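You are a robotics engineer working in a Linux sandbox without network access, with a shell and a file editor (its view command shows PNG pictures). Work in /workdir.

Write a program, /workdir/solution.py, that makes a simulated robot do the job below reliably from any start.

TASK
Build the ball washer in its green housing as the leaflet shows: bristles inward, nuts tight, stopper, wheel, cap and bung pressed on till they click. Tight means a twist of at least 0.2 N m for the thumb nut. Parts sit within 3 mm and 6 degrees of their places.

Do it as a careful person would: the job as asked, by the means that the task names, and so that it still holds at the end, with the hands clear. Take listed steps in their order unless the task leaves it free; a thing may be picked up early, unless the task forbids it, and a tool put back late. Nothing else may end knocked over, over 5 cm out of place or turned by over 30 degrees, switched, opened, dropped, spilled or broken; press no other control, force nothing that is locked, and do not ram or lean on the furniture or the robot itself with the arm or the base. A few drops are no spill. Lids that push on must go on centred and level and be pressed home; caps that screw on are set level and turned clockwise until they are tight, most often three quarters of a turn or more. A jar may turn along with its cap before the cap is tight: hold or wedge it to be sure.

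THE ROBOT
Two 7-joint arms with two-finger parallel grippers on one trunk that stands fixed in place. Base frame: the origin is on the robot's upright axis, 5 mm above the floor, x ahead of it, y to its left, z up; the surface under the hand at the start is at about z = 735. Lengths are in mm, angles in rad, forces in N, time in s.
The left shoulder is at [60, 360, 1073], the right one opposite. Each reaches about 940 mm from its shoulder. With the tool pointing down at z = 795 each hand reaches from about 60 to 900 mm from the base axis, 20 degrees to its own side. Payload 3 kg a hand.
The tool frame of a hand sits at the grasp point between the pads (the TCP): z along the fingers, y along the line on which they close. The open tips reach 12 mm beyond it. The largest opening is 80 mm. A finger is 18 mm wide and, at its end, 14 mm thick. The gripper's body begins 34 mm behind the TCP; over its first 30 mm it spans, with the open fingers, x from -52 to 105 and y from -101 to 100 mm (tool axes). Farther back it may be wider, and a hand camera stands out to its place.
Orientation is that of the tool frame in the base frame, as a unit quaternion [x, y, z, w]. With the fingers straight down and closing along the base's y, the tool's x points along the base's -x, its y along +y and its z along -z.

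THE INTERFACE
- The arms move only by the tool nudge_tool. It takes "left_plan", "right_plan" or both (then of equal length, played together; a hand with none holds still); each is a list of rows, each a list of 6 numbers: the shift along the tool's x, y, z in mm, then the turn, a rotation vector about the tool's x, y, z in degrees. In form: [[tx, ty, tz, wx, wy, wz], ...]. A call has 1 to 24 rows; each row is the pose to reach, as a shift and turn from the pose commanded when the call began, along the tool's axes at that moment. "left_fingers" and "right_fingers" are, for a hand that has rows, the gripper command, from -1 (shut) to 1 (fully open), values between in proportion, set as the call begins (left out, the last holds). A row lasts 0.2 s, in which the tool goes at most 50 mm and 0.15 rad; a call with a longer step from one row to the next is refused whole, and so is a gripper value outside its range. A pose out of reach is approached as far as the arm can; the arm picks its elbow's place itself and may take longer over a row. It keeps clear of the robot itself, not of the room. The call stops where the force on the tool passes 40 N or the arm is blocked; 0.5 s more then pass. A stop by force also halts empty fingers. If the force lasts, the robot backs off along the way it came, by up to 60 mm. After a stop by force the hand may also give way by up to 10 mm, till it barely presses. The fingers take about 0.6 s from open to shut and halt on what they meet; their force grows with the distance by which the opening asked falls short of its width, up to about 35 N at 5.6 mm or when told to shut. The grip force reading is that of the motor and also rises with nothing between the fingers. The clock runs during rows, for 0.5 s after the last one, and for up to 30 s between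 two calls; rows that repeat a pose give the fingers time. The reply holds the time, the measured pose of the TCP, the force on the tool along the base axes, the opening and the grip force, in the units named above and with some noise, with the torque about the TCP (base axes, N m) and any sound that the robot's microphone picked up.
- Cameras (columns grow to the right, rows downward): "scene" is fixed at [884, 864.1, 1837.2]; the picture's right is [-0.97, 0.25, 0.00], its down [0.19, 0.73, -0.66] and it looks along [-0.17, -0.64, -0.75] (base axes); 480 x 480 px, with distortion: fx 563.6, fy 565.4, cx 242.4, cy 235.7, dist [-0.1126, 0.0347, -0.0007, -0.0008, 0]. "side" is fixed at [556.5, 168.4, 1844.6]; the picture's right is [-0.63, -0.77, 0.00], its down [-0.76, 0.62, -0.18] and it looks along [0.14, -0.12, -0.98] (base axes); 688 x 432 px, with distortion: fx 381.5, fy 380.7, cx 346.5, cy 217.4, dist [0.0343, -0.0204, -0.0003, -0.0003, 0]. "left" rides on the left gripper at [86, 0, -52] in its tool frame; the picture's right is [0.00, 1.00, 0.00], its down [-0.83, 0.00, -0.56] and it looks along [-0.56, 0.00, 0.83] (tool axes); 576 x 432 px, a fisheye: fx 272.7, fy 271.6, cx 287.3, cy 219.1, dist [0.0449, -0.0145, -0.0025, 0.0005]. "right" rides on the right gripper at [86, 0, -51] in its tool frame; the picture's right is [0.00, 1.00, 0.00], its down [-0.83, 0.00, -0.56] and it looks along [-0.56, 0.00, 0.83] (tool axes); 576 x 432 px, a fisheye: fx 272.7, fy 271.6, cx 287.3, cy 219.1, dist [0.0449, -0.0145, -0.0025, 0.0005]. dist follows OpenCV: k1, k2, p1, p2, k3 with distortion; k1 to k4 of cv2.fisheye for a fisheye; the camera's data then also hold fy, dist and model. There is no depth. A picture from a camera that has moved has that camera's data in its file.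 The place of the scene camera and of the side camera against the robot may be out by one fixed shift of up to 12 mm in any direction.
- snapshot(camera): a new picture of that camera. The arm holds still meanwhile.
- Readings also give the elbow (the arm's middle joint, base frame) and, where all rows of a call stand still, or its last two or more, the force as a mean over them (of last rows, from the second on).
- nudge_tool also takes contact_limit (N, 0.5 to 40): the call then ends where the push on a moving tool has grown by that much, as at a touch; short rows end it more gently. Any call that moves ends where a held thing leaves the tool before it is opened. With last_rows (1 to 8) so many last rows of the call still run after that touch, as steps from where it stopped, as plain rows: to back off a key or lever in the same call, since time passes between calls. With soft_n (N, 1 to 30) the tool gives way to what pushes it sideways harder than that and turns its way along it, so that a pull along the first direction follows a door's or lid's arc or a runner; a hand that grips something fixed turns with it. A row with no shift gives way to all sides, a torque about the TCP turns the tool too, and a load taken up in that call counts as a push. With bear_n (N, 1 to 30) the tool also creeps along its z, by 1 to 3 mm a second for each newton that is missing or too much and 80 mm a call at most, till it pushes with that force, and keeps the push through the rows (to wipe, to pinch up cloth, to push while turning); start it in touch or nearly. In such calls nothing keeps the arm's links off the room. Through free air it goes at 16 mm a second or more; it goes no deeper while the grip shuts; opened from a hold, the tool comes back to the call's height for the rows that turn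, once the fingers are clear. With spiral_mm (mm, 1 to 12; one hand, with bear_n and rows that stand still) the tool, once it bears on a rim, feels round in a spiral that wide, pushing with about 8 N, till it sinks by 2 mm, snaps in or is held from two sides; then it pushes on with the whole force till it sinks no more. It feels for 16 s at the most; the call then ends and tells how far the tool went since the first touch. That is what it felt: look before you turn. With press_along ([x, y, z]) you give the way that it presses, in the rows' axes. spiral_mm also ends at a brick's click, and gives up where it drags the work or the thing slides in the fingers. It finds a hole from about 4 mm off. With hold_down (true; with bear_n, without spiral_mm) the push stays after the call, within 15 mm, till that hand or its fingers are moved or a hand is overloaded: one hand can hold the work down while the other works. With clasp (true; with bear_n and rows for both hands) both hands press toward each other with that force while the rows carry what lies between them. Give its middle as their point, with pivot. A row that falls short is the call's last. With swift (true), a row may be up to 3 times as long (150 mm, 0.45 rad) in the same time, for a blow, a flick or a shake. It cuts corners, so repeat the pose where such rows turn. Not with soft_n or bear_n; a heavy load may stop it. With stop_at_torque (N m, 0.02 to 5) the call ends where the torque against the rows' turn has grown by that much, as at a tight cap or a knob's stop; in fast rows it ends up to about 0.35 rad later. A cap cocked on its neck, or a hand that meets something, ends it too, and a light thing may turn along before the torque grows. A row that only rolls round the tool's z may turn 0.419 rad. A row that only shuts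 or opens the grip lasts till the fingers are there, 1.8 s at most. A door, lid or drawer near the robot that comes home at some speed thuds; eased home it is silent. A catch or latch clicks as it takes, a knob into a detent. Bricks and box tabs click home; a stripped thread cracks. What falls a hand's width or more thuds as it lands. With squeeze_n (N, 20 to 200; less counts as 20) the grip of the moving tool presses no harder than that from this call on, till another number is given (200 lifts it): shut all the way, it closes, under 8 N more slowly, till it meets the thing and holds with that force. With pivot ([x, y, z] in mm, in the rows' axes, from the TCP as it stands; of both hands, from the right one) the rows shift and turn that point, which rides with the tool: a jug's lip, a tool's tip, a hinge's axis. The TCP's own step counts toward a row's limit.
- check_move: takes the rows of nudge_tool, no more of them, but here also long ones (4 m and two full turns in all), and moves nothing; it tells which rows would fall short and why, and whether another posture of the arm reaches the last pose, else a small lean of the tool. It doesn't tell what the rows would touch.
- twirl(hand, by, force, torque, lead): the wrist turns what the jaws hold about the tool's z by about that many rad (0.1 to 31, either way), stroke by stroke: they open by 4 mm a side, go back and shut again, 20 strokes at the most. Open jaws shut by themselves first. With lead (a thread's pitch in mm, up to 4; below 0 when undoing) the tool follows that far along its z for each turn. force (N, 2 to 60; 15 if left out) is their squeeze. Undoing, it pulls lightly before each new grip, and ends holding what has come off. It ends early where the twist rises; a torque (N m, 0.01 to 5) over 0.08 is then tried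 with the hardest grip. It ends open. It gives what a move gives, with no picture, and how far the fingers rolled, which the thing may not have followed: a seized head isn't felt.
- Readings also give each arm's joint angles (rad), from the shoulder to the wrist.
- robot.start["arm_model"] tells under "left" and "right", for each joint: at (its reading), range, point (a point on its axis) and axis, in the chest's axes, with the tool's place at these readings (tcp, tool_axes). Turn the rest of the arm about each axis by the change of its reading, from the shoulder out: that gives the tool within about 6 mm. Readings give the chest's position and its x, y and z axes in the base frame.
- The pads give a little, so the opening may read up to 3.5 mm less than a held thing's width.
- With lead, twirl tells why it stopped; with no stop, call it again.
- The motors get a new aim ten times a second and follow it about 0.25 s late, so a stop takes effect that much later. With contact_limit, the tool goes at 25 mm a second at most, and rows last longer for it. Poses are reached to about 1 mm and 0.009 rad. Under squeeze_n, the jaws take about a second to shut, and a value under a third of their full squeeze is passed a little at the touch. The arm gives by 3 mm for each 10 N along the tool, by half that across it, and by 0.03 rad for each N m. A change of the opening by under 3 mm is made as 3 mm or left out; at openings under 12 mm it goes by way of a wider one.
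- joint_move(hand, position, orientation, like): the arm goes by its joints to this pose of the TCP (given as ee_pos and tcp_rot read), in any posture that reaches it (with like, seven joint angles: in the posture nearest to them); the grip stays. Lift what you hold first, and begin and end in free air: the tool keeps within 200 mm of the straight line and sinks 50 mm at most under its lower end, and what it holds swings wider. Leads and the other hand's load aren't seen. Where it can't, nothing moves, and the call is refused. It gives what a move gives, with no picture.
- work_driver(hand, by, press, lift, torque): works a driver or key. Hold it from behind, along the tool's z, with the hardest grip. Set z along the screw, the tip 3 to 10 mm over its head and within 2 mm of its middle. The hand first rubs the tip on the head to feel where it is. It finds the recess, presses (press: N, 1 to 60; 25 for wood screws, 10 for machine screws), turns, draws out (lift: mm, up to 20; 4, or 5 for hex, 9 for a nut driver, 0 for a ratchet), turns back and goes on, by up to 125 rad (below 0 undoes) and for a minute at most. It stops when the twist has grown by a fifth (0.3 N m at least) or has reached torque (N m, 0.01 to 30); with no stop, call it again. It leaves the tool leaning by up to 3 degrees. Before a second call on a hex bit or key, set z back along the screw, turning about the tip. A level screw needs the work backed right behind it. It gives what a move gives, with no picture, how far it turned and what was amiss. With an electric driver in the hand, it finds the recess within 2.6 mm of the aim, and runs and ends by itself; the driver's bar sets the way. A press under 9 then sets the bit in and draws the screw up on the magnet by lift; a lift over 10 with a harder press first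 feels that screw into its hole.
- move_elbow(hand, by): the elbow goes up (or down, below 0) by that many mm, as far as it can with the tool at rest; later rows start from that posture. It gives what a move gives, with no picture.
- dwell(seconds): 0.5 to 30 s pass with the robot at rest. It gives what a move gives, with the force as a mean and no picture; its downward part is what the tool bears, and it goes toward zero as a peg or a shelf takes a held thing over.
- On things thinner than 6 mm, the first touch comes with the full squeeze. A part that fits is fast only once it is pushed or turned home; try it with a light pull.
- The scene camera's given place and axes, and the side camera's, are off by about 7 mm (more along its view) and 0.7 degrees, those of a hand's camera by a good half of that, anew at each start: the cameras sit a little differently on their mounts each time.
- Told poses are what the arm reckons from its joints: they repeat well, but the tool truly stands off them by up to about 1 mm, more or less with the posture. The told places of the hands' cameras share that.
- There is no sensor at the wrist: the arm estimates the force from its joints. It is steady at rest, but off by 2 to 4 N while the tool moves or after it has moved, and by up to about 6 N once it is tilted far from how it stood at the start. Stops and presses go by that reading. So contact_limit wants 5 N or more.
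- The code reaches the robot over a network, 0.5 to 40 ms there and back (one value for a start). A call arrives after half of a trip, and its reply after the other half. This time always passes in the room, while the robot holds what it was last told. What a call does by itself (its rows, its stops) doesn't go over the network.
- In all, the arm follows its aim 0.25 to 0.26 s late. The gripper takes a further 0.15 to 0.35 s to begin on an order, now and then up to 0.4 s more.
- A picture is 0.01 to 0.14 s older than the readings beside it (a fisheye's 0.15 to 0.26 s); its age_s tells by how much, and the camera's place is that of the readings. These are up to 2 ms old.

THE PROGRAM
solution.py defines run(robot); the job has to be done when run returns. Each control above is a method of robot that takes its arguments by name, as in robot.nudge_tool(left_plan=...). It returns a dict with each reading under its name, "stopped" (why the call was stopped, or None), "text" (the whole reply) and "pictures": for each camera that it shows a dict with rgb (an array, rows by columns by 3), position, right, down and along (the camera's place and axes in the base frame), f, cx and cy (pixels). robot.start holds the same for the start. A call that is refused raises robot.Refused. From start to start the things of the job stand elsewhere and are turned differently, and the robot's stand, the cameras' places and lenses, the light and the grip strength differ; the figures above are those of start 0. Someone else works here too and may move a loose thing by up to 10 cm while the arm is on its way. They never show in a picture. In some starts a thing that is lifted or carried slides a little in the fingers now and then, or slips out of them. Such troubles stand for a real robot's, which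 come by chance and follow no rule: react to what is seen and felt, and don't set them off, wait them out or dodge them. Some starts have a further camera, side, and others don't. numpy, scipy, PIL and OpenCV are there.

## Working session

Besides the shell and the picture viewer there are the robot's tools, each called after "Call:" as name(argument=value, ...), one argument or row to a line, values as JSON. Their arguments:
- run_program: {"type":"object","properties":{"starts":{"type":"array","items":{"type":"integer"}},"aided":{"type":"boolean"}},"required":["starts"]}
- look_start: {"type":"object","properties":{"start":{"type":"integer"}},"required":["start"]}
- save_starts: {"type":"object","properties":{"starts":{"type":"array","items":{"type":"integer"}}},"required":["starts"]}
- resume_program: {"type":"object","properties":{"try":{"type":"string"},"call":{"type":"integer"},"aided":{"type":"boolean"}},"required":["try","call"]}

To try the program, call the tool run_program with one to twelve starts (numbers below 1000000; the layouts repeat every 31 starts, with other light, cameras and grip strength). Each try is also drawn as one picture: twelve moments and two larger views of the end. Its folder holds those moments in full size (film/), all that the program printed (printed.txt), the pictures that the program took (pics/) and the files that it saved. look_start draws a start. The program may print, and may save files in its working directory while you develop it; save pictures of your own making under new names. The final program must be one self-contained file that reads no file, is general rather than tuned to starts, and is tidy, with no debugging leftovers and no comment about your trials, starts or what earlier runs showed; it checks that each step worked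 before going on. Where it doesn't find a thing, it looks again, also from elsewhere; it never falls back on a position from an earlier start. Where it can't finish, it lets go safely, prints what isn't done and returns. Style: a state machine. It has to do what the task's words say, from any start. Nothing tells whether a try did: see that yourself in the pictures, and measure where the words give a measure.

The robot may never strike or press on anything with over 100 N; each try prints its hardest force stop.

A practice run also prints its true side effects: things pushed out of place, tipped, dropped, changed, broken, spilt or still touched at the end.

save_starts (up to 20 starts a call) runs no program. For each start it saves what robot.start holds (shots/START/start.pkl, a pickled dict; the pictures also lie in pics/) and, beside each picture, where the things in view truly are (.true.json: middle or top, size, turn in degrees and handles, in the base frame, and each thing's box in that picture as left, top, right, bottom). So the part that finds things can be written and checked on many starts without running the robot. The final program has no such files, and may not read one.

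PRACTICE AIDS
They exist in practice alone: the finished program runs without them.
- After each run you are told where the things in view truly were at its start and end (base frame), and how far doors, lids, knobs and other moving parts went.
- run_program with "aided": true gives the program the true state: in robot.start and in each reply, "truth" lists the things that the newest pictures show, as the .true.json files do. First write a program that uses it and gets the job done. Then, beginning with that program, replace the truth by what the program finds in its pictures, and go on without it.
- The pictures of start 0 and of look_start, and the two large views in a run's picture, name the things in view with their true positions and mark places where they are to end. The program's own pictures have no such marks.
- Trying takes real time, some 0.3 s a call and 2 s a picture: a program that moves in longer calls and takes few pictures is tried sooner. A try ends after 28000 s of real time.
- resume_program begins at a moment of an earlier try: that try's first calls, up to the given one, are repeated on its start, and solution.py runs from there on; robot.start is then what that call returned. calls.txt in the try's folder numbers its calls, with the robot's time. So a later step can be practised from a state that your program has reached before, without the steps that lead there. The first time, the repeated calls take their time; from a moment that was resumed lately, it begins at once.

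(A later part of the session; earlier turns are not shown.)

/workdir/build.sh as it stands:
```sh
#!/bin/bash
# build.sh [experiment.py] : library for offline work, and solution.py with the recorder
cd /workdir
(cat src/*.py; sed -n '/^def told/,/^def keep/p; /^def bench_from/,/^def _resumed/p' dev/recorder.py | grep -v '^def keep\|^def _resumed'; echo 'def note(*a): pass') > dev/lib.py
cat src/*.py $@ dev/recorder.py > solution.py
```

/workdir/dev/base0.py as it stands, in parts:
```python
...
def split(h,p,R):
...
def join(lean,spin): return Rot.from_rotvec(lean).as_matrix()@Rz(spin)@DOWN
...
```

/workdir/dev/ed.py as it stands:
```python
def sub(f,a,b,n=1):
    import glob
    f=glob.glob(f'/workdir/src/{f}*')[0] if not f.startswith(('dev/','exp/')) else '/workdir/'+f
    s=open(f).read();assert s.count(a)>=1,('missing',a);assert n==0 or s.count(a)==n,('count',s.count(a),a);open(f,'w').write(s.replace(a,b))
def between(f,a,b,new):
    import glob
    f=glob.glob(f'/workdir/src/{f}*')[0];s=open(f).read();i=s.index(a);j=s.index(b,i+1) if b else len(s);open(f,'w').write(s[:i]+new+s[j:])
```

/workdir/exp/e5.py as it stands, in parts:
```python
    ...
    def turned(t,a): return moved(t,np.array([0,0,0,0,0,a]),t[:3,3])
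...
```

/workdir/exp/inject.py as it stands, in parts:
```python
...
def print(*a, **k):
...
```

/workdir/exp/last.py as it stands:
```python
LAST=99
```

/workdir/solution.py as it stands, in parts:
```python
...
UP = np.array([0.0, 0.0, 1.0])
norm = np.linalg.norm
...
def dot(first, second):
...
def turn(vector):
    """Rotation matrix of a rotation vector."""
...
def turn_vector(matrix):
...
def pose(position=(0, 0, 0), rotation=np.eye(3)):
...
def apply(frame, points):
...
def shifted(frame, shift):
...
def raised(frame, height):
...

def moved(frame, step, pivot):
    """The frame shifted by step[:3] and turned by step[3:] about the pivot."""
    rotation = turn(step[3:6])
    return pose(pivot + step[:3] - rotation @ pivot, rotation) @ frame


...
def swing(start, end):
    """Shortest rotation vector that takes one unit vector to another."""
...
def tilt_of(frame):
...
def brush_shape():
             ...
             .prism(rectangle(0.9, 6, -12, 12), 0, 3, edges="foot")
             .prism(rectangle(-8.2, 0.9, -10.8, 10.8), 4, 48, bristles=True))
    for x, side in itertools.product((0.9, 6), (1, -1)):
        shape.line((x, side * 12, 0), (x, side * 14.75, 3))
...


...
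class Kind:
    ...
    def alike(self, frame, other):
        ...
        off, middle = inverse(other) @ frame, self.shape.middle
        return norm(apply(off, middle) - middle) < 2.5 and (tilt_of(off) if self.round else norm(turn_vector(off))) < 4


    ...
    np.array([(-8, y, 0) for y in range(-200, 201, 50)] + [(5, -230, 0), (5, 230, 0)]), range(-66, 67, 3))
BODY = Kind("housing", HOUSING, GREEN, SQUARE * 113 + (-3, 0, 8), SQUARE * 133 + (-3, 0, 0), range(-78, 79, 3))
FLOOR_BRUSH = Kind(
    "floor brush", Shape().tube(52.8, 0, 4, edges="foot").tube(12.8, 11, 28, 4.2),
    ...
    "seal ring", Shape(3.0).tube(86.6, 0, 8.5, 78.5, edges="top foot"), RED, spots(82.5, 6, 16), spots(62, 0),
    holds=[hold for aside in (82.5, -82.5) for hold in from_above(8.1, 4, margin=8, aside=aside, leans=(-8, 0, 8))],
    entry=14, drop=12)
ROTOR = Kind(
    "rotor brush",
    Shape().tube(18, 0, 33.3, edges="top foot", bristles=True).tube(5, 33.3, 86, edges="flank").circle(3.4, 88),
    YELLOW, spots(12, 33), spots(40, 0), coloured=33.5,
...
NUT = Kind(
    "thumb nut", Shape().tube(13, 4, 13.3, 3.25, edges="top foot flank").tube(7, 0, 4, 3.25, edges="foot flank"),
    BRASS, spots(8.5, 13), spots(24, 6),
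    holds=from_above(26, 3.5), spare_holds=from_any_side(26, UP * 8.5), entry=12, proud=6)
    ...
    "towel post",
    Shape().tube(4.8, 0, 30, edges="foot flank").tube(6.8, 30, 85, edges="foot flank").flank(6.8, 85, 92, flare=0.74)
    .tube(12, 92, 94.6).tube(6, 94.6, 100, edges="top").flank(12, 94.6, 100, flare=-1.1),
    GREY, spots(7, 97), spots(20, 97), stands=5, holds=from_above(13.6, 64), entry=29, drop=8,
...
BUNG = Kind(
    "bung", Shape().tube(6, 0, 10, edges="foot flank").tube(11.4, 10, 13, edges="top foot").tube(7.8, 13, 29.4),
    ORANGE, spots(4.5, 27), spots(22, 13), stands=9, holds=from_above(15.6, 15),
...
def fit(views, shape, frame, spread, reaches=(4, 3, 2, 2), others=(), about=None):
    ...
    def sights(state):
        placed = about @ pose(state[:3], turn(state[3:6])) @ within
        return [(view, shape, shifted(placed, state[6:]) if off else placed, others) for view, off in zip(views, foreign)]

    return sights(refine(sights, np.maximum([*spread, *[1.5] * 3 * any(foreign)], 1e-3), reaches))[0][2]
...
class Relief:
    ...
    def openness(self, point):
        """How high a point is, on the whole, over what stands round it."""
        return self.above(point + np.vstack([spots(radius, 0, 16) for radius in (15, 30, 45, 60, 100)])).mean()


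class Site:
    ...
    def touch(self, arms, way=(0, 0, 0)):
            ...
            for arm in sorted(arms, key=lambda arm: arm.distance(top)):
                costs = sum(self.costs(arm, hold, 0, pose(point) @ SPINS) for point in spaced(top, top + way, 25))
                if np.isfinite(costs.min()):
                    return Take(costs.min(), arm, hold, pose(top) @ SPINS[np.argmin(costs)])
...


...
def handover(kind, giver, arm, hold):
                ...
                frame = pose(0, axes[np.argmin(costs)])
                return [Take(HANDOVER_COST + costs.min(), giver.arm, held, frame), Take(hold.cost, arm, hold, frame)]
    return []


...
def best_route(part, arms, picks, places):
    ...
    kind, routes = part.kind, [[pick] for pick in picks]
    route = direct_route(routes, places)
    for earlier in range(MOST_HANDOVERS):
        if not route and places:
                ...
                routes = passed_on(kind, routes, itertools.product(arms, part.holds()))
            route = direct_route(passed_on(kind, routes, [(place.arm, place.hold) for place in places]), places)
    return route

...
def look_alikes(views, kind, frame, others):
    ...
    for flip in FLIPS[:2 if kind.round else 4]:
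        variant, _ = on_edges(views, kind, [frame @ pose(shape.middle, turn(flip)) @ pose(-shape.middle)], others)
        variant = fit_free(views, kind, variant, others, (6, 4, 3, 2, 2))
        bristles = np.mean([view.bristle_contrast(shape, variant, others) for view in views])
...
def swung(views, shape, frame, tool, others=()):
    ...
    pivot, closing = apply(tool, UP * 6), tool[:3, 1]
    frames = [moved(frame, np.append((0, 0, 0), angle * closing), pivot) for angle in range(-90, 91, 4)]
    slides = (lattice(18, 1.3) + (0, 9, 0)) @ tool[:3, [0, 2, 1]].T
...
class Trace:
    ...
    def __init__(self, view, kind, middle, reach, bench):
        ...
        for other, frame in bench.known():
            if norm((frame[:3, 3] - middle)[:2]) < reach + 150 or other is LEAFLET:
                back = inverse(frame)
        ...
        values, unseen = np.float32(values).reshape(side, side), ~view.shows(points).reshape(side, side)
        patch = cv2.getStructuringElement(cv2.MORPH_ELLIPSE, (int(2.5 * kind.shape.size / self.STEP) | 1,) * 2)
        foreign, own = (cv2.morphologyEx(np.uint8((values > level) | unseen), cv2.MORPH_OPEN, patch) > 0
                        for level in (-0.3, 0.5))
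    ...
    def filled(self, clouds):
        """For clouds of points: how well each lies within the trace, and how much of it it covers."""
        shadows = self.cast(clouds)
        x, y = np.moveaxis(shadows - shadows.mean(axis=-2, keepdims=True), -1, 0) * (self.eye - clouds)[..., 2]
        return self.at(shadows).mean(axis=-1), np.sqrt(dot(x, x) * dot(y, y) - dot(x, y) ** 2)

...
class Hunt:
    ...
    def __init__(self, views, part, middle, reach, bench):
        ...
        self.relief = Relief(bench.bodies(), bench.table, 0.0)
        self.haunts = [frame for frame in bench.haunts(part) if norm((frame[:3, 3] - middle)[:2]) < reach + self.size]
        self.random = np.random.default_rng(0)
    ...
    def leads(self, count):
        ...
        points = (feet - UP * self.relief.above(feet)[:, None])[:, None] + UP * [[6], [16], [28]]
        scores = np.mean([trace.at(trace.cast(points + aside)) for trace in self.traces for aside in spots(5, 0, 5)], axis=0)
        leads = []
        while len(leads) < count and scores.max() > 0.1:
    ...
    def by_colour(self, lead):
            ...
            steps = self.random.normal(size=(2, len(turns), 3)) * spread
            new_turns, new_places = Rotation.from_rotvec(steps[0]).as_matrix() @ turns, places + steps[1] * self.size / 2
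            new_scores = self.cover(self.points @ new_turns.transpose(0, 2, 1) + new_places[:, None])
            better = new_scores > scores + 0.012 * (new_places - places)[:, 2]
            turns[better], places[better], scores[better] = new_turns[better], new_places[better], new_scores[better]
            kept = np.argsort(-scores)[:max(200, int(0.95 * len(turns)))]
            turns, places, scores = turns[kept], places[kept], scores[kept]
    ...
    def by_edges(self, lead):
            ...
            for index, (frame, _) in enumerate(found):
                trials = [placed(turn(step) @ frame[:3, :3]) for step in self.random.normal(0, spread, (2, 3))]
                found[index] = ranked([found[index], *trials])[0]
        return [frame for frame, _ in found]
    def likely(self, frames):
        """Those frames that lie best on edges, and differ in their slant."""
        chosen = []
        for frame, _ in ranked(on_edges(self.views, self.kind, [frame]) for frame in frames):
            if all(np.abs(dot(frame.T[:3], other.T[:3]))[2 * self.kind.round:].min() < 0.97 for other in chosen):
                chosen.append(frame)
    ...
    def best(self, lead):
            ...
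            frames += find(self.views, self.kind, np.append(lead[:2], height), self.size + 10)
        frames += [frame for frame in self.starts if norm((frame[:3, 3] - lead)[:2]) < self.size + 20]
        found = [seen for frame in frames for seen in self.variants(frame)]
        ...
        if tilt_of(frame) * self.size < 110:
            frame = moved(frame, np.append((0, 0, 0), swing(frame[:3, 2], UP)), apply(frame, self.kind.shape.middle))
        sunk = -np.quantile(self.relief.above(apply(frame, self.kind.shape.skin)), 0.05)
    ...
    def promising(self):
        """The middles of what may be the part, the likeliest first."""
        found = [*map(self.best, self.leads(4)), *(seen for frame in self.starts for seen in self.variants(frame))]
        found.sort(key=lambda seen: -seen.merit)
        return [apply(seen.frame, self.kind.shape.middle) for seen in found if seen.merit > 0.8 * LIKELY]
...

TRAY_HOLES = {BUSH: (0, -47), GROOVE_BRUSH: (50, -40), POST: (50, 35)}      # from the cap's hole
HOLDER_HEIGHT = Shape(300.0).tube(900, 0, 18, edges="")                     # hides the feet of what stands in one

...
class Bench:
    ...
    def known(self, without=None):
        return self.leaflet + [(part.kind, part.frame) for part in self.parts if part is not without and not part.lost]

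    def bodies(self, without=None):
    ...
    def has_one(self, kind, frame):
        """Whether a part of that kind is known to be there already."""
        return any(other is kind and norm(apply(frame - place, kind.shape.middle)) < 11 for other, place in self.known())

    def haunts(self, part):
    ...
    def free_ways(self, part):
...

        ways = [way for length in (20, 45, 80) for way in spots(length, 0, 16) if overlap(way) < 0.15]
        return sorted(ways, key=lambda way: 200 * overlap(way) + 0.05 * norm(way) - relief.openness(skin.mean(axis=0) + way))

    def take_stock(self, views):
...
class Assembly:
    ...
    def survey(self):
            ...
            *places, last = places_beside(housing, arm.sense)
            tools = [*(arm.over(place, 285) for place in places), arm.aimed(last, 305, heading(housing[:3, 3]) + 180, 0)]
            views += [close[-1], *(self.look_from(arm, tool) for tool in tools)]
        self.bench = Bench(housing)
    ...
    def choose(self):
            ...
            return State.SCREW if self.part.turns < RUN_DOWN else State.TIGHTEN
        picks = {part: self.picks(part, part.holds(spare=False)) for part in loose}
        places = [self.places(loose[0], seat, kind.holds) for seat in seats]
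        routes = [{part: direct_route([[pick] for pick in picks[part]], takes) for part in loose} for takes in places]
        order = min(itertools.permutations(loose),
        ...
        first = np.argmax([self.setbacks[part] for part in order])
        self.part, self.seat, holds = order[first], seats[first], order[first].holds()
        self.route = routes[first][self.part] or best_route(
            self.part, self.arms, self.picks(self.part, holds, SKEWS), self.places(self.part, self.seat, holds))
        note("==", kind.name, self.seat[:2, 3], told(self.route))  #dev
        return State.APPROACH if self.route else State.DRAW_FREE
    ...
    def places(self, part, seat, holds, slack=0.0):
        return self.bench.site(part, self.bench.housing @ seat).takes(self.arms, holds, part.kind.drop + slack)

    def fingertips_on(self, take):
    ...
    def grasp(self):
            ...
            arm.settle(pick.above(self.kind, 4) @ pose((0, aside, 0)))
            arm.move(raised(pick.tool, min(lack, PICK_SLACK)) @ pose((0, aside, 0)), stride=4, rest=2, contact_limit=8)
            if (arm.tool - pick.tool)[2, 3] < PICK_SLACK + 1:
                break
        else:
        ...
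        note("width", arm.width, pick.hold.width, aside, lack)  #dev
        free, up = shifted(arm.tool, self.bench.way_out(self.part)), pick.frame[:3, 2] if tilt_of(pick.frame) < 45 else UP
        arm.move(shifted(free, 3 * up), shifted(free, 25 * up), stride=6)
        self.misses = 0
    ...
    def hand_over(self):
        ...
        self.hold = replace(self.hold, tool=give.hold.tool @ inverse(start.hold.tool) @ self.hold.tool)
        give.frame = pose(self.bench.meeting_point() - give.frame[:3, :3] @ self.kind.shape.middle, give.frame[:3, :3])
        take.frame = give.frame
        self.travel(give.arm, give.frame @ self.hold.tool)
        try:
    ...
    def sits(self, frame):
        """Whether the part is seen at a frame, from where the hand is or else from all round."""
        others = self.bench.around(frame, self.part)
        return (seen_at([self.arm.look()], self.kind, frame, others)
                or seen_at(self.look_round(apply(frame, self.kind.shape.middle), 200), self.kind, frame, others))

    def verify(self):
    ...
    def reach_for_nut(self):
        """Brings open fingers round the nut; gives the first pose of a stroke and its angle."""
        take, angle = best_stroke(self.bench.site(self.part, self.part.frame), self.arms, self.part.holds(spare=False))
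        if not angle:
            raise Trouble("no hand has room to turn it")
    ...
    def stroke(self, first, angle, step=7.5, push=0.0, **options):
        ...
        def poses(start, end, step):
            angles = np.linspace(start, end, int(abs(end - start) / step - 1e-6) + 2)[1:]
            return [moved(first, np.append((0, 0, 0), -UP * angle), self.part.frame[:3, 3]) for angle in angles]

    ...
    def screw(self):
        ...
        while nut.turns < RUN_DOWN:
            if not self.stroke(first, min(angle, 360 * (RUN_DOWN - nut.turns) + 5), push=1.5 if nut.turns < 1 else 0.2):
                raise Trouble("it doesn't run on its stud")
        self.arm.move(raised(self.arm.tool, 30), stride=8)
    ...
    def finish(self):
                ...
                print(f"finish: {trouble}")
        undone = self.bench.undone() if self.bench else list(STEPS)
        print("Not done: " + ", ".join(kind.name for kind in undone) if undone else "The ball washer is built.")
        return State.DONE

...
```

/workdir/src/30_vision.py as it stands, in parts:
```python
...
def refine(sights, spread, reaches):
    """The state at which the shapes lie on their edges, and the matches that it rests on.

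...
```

```bash
cd /workdir && cp -r src dev/src_v2 && python - <<'E'
import sys; sys.path.insert(0,'dev')
from ed import *
sub('10','''def moved(frame, step, pivot):
    """The frame shifted by step[:3] and turned by step[3:] about the pivot."""
    rotation = turn(step[3:6])
    return pose(pivot + step[:3] - rotation @ pivot, rotation) @ frame
''','''def turned(frame, vector, pivot):
    rotation = turn(vector)
    return pose(pivot - rotation @ pivot, rotation) @ frame


def moved(frame, step, pivot):
    """The frame turned by step[3:] about the pivot and shifted by step[:3]."""
    return shifted(turned(frame, step[3:6], pivot), step[:3])


def apart(frame, point):
    """The level distance between a frame and a point."""
    return norm((frame[:3, 3] - point)[:2])
''')
sub('20','''        return norm(apply(off, middle) - middle) < 2.5 and (tilt_of(off) if self.round else norm(turn_vector(off))) < 4
''','''        angle = tilt_of(off) if self.round else norm(turn_vector(off))
        return norm(apply(off, middle) - middle) < 2.5 and angle < 4
''')
sub('20','''BODY = Kind("housing", HOUSING, GREEN, SQUARE * 113 + (-3, 0, 8), SQUARE * 133 + (-3, 0, 0), range(-78, 79, 3))''',
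'''BODY = Kind(
    "housing", HOUSING, GREEN, SQUARE * 113 + (-3, 0, 8), SQUARE * 133 + (-3, 0, 0), range(-78, 79, 3))''')
sub('20','''    holds=[hold for aside in (82.5, -82.5) for hold in from_above(8.1, 4, margin=8, aside=aside, leans=(-8, 0, 8))],
''','''    holds=[hold for aside in (82.5, -82.5)
           for hold in from_above(8.1, 4, margin=8, aside=aside, leans=(-8, 0, 8))],
''')
sub('20','''bristles=True).tube(5, 33.3, 86, edges="flank").circle(3.4, 88),''','''bristles=True)
    .tube(5, 33.3, 86, edges="flank").circle(3.4, 88),''')
sub('20','''    "thumb nut", Shape()''','''    "thumb nut",
    Shape()''')
sub('20','''.flank(6.8, 85, 92, flare=0.74)
    .tube(12, 92, 94.6).tube(6, 94.6''','''
    .flank(6.8, 85, 92, flare=0.74).tube(12, 92, 94.6)
    .tube(6, 94.6''')
sub('20','''    "bung", Shape()''','''    "bung",
    Shape()''')
sub('30','''        return [(view, shape, shifted(placed, state[6:]) if off else placed, others) for view, off in zip(views, foreign)]''',
'''        return [(view, shape, shifted(placed, state[6:]) if off else placed, others)
                for view, off in zip(views, foreign)]''')
sub('50','''        return self.above(point + np.vstack([spots(radius, 0, 16) for radius in (15, 30, 45, 60, 100)])).mean()''',
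'''        rings = np.vstack([spots(radius, 0, 16) for radius in (15, 30, 45, 60, 100)])
        return self.above(point + rings).mean()''')
sub('50','''pose(point) @ SPINS) for point in spaced(top, top + way, 25))''','''pose(point) @ SPINS)
                            for point in spaced(top, top + way, 25))''')
sub('50','''giver.arm, held, frame), Take(hold.cost''','''giver.arm, held, frame),
                        Take(hold.cost''')
sub('50','''    route = direct_route(routes, places)
    for earlier''','''    route, placers = direct_route(routes, places), [(place.arm, place.hold) for place in places]
    for earlier''')
sub('50','''passed_on(kind, routes, [(place.arm, place.hold) for place in places]), places)''','''passed_on(kind, routes, placers), places)''')
sub('55','''        variant, _ = on_edges(views, kind, [frame @ pose(shape.middle, turn(flip)) @ pose(-shape.middle)], others)
''','''        flipped = frame @ pose(shape.middle, turn(flip)) @ pose(-shape.middle)
        variant, _ = on_edges(views, kind, [flipped], others)
''')
sub('55','''moved(frame, np.append((0, 0, 0), angle * closing), pivot)''','''turned(frame, angle * closing, pivot)''')
sub('55','''        patch = cv2.getStructuringElement(cv2.MORPH_ELLIPSE, (int(2.5 * kind.shape.size / self.STEP) | 1,) * 2)
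''','''        across = int(2.5 * kind.shape.size / self.STEP) | 1
        patch = cv2.getStructuringElement(cv2.MORPH_ELLIPSE, (across, across))
''')
sub('55','''            if norm((frame[:3, 3] - middle)[:2]) < reach + 150''','''            if apart(frame, middle) < reach + 150''')
sub('55','''        shadows = self.cast(clouds)
        x, y = np.moveaxis(shadows - shadows.mean(axis=-2, keepdims=True), -1, 0) * (self.eye - clouds)[..., 2]
''','''        shadows, depths = self.cast(clouds), (self.eye - clouds)[..., 2]
        x, y = np.moveaxis(shadows - shadows.mean(axis=-2, keepdims=True), -1, 0) * depths
''')
sub('55','''if norm((frame[:3, 3] - middle)[:2]) < reach + self.size]''','''if apart(frame, middle) < reach + self.size]''')
sub('55','''for trace in self.traces for aside in spots(5, 0, 5)], axis=0)''','''
                          for trace in self.traces for aside in spots(5, 0, 5)], axis=0)''')
sub('55','''            new_turns, new_places = Rotation.from_rotvec(steps[0]).as_matrix() @ turns, places + steps[1] * self.size / 2
''','''            new_turns = Rotation.from_rotvec(steps[0]).as_matrix() @ turns
            new_places = places + steps[1] * self.size / 2
''')
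sub('55','''            turns[better], places[better], scores[better] = new_turns[better], new_places[better], new_scores[better]
''','''            for old, new in ((turns, new_turns), (places, new_places), (scores, new_scores)):
                old[better] = new[better]
''')
sub('55','''                trials = [placed(turn(step) @ frame[:3, :3]) for step in self.random.normal(0, spread, (2, 3))]
''','''                steps = self.random.normal(0, spread, (2, 3))
                trials = [placed(turn(step) @ frame[:3, :3]) for step in steps]
''')
sub('55','''            if all(np.abs(dot(frame.T[:3], other.T[:3]))[2 * self.kind.round:].min() < 0.97 for other in chosen):''',
'''            if all(np.abs(dot(frame.T[axes], other.T[axes])).min() < 0.97 for other in chosen):''')
sub('55','''        chosen = []
        for frame, _ in ranked(on_edges''','''        chosen, axes = [], [2] if self.kind.round else [0, 1, 2]
        for frame, _ in ranked(on_edges''')
sub('55','''moved(frame, np.append((0, 0, 0), swing(frame[:3, 2], UP)), apply''','''turned(frame, swing(frame[:3, 2], UP), apply''')
sub('55','''if norm((frame[:3, 3] - lead)[:2]) < self.size + 20]''','''if apart(frame, lead) < self.size + 20]''')
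sub('55','''        found = [*map(self.best, self.leads(4)), *(seen for frame in self.starts for seen in self.variants(frame))]
''','''        found = [self.best(lead) for lead in self.leads(4)]
        found += [seen for frame in self.starts for seen in self.variants(frame)]
''')
sub('60','''POST: (50, 35)}      # from the cap's hole
HOLDER_HEIGHT = Shape(300.0).tube(900, 0, 18, edges="")                     # hides the feet of what stands in one''',
'''POST: (50, 35)}     # from the cap's hole
HOLDER_HEIGHT = Shape(300.0).tube(900, 0, 18, edges="")     # hides the feet of what stands in a holder''')
sub('60','''for part in self.parts if part is not without and not part.lost]''','''for part in self.parts
                               if part is not without and not part.lost]''')
sub('60','''kind.shape.middle)) < 11 for other''','''kind.shape.middle)) < 11
                   for other''')
sub('60','''        ways = [way for length in (20, 45, 80) for way in spots(length, 0, 16) if overlap(way) < 0.15]
        return sorted(ways, key=lambda way: 200 * overlap(way) + 0.05 * norm(way) - relief.openness(skin.mean(axis=0) + way))
''','''        def cost(way):
            return 200 * overlap(way) + 0.05 * norm(way) - relief.openness(skin.mean(axis=0) + way)

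        ways = [way for length in (20, 45, 80) for way in spots(length, 0, 16) if overlap(way) < 0.15]
        return sorted(ways, key=cost)
''')
sub('70','''for place in places), arm.aimed(last''','''for place in places),
                     arm.aimed(last''')
sub('70','''for part in loose} for takes in places]''','''for part in loose}
                  for takes in places]''')
sub('70','''        self.part, self.seat, holds = order[first], seats[first], order[first].holds()
        self.route = routes[first][self.part] or best_route(
            self.part, self.arms, self.picks(self.part, holds, SKEWS), self.places(self.part, self.seat, holds))
''','''        part, seat = self.part, self.seat = order[first], seats[first]
        self.route = routes[first][part] or best_route(
            part, self.arms, self.picks(part, part.holds(), SKEWS), self.places(part, seat, part.holds()))
''')
sub('70','''        return self.bench.site(part, self.bench.housing @ seat).takes(self.arms, holds, part.kind.drop + slack)
''','''        site = self.bench.site(part, self.bench.housing @ seat)
        return site.takes(self.arms, holds, part.kind.drop + slack)
''')
sub('70','''            arm.move(raised(pick.tool, min(lack, PICK_SLACK)) @ pose((0, aside, 0)), stride=4, rest=2, contact_limit=8)
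''','''            arm.move(raised(pick.tool, min(lack, PICK_SLACK)) @ pose((0, aside, 0)),
                     stride=4, rest=2, contact_limit=8)
''')
sub('70','''        free, up = shifted(arm.tool, self.bench.way_out(self.part)), pick.frame[:3, 2] if tilt_of(pick.frame) < 45 else UP
''','''        free = shifted(arm.tool, self.bench.way_out(self.part))
        up = pick.frame[:3, 2] if tilt_of(pick.frame) < 45 else UP
''')
sub('70','''        give.frame = pose(self.bench.meeting_point() - give.frame[:3, :3] @ self.kind.shape.middle, give.frame[:3, :3])
        take.frame = give.frame
''','''        axes = give.frame[:3, :3]
        give.frame = take.frame = pose(self.bench.meeting_point() - axes @ self.kind.shape.middle, axes)
''')
sub('70','''        others = self.bench.around(frame, self.part)
        return (seen_at([self.arm.look()], self.kind, frame, others)
                or seen_at(self.look_round(apply(frame, self.kind.shape.middle), 200), self.kind, frame, others))
''','''        others, middle = self.bench.around(frame, self.part), apply(frame, self.kind.shape.middle)
        return (seen_at([self.arm.look()], self.kind, frame, others)
                or seen_at(self.look_round(middle, 200), self.kind, frame, others))
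''')
sub('70','''        take, angle = best_stroke(self.bench.site(self.part, self.part.frame), self.arms, self.part.holds(spare=False))
''','''        site = self.bench.site(self.part, self.part.frame)
        take, angle = best_stroke(site, self.arms, self.part.holds(spare=False))
''')
sub('70','''moved(first, np.append((0, 0, 0), -UP * angle), self.part.frame[:3, 3])''','''turned(first, -UP * angle, self.part.frame[:3, 3])''')
sub('70','''            if not self.stroke(first, min(angle, 360 * (RUN_DOWN - nut.turns) + 5), push=1.5 if nut.turns < 1 else 0.2):
''','''            remaining = 360 * (RUN_DOWN - nut.turns) + 5
            if not self.stroke(first, min(angle, remaining), push=1.5 if nut.turns < 1 else 0.2):
''')
sub('70','''        undone = self.bench.undone() if self.bench else list(STEPS)
        print("Not done: " + ", ".join(kind.name for kind in undone) if undone else "The ball washer is built.")
''','''        undone = ", ".join(kind.name for kind in (self.bench.undone() if self.bench else STEPS))
        print(f"Not done: {undone}" if undone else "The ball washer is built.")
''')
E
cat > final.sh <<'E'
#!/bin/bash
cd /workdir
python - <<'P'
import glob,re
s=''.join(open(f).read()+'\n' for f in sorted(glob.glob('src/*.py')))
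s='\n'.join(l.rstrip() for l in s.split('\n') if not l.endswith('#dev'))
s=re.sub(r'\n{4,}','\n\n\n',s)
s=re.sub(r'([^\n#-])\n+(# -{20,}\n# [A-Z])',r'\1\n\n\n\2',s)
open('solution.py','w').write(s.rstrip()+'\n')
P
E
chmod +x final.sh; ./build.sh exp/last.py; ./final.sh; wc solution.py; python dev/names.py solution.py; awk 'length>110' solution.py | wc -l; grep -n "note(\|LAST\|keep(\|truth\|open(" solution.py; grep -n "#" solution.py | grep -v -- "-----" | cut -c1-130
```

```text
  2271  12792 109905 solution.py
undefined set()
unused ['_', '__init__', 'approach', 'carry', 'choose', 'draw_free', 'finish', 'grasp', 'hand_over', 'insert', 'press', 'put_down', 'recover', 'release', 'route_on', 'screw', 'search', 'survey', 'tighten', 'verify']
attrs ['Refused', 'dwell', 'joint_move', 'move_elbow', 'nudge_tool', 'snapshot']
0
20:# Geometry
126:        self.edges = np.zeros((0, 7))       # point, tangent, and a radius where it is a flank
127:        self.skin = np.zeros((0, 3))        # points on its walls
128:        self.bristly = np.zeros(0, bool)    # which of them lie on bristles
238:# The hand, the housing and the parts
244:# A finger's x runs outward from its pad, its y toward its tip and its z toward the camera.
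292:    tool: np.ndarray                # the tool's pose in the part's frame
389:TRAY = Shape(10.0).prism(rectangle(-24, 76, -72, 72), 0, 18.3)     # about the cap
426:# Colours are bounds on the logarithms of brightness, red / green and green / blue, each taken
427:# against the wood of the table in the same picture.
446:    inside: np.ndarray              # points that show its colour
447:    outside: np.ndarray             # points beside it that don't
448:    yaws: range = range(1)          # turns to try; a round thing has just one
449:    coloured: float = np.inf        # the height up to which it has its colour
450:    stands: float = 0.0             # height of its foot over the table, where it is laid out
452:    spare_holds: list = ()          # to pick it up after a fall, and to pass it from hand to hand
453:    entry: float = 0.0              # height over its seat at which it first meets its mate
454:    drop: float = 0.0               # how far it may slide down by itself, once it is guided
455:    proud: float = 0.0              # height over its seat at which it rests till pressed or screwed
561:# The leaflet's steps: what goes in, and where its frame comes to lie in that of the housing.
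584:# Vision: shapes are fitted to the edges in the pictures of the hand cameras
931:# The arms
934:SHOULDER = np.array([60.0, -360.0, 1073.0])     # the right one
940:LEAST_SPAN, MOST_STRETCH = 240.0, 715.0     # from the shoulder to the wrist
957:        self.load = 0.0             # the width of what it carries
1140:# Planning: which arm takes a part, and how
1196:        self.frames = frame @ SPINS[:None if kind.round else 1]     # all the same to the part
1348:# Finding a part that has fallen, and may lie in any position
1352:LIKELY, SURE = 0.45, 0.6    # merits of what is probably the part, and of what surely is
1430:        values[own | foreign & (values < 0.5)] = -0.5       # patches that are too large to be the part
1610:# What is known of the things on the table
1613:TRAY_HOLES = {BUSH: (0, -47), GROOVE_BRUSH: (50, -40), POST: (50, 35)}     # from the cap's hole
1614:HOLDER_HEIGHT = Shape(300.0).tube(900, 0, 18, edges="")     # hides the feet of what stands in a holder
1627:    lost: bool = False              # it has not been seen since it was at that frame
1629:    seat: np.ndarray = None         # set once it is built in
1630:    turns: float = 0.0              # how far a nut has been screwed on
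1632:    shunned: tuple = ()             # holds with which a hand did not get at it
1758:# The state machine
1762:RUN_DOWN, TIGHT = 5.3, 0.22     # turns that leave a nut just loose; the twist of a tight one (N m)
1795:        self.arm = self.arms[0]             # the one at work
1797:        self.route = []                     # the takes by which the part gets to its seat
1798:        self.hold = None                    # how it lies in the hand, while it is held
1799:        self.goal = None                    # its frame on the seat
1822:    # ---- getting about
1867:    # ---- finding things
1976:    # ---- picking up
2074:    # ---- putting in
2095:            if self.kind is RING:       # its held side can't give way, so that side gets most of the play
2153:    # ---- the thumb nuts
2216:    # ---- trouble, and the end
```

```bash
cd /workdir && python - <<'E'
import sys; sys.path.insert(0,'dev')
from ed import *
sub('30','The state at which the shapes lie on their edges, and the matches that it rests on.','The state at which the shapes lie on their edges.')
E
./build.sh exp/last.py; ./final.sh; cat dev/t_edge3.py | head -40; sed -n 1,40p dev/t_h2.py
```

```text
from t_lab import *
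import functools,rec
R=pickle.load(open('edge.pkl','rb'));print(len(R))
import t_lab;t_lab.load_rec=functools.lru_cache(2)(load_rec)
K={k.name:k for k in STEPS}
stat=Counter();false=[];true={}
for c,o in R:
    kind=K[c[2]];m={k:(v[1] if v else -1) for k,v in o.items()}
    S={k:Sighting(*v) for k,v in o.items() if v}
    best=likeliest(kind,list(S.values()));mid=apply(best.frame,kind.shape.middle)
    d=min([norm(t['centre']-mid) for t in truth_near(*c[:3])],default=-1)
    if d>12: false.append((c[2][:6],round(float(best.merit),2),c[4]));continue
    true.setdefault(c[2],[]).append(round(float(best.merit),2))
    def ok(names):
        L=[S[n] for n in names if n in S]
        return bool(L) and kind.alike(likeliest(kind,L).frame,best.frame)
    a,b=ok(('std','nudged','swarm')),ok(('std','edge'));stat[a,b]+=1
    if not(a and b) and best.merit>0.5: print(c[0][-3:],c[1],c[2][:6],f"d{d:.0f}",' '.join(f"{k[:2]}:{v.merit:.2f}/{tilt_of(v.frame):.0f}" for k,v in S.items()),'OLD' if a else 'EDGE' if b else '-')
print(stat);print(sorted(false,key=lambda f:-f[1])[:16]);print({k:sorted(v)[:5] for k,v in true.items()})
from sv import *
import re,time
def cases(pattern):
    for run in sorted(glob.glob(f'/workdir/runs/{pattern}')):
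        for l in open(run+'/notes.txt'):
            m=re.match(r'\[(\d+)\] hunt ([a-z ]+) (\[.*?\]) (\S+) (\[.*?\]) (\S+)',l)
            if m: yield run,int(m[1]),m[2],np.array(eval(m[3])),float(m[4])
def hunt_of(c):
    run,call,name,lead,old=c;B=kept(run,call-1);p=[p for p in B.parts if p.lost and p.kind.name==name][0]
    V=snaps(run,call-25,call)[-3:];return Hunt(V,p,lead,30,B),B,p,V
def work(c):
    H=hunt_of(c)[0];s=H.best(c[3]);m,f=s.merit,s.frame;return f"{c[0][-2:]}@{c[1]} {c[2][:3]} {c[4]}>{m:.2f} {tilt_of(f):.0f}".replace(', ',',')
if __name__=='__main__': print(' | '.join(mp.Pool(2).map(work,[c for c in cases(sys.argv[1]) if c[4]>0.48])))
```

```bash
cd /workdir/dev && time timeout 550 python t_h2.py '036*' 2>&1 | tail -5
```

```text
30@126 flo 1.0>1.00 0 | 30@172 flo 1.02>1.02 0 | 30@1277 whe 0.9>0.89 0 | 32@397 sea 1.12>1.12 5 | 33@137 flo 1.15>1.15 0 | 33@381 sof 0.5>1.06 53 | 33@438 sof 0.52>0.43 96 | 33@526 sof 0.5>1.08 53 | 33@625 sof 0.55>0.49 99 | 33@840 sof 0.49>1.09 53 | 33@977 sof 0.53>0.50 90 | 33@1005 sof 0.54>0.38 78 | 33@1069 sof 0.53>0.44 92 | 33@1280 sof 0.54>0.38 87 | 33@1403 sof 0.53>0.41 88 | 33@1421 sof 0.5>0.39 90 | 33@1544 sof 0.51>1.06 57 | 33@1560 sof 0.58>0.48 91 | 33@1574 sof 0.6>0.49 90 | 33@1611 sof 1.16>1.14 90 | 33@1795 cov 1.21>1.21 0 | 33@1834 cov 1.21>1.21 0 | 39@133 flo 0.92>0.93 0 | 39@513 thu 1.16>1.15 0
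real	4m5.093s
user	7m55.769s
sys	0m0.750s
```

```bash
cd /workdir && ./final.sh && python -c "import solution" && cp solution.py dev/final_v1.py && md5sum solution.py
```

```text
2efa9151e61fd8d8f6f2b5882724b9d9  solution.py
```

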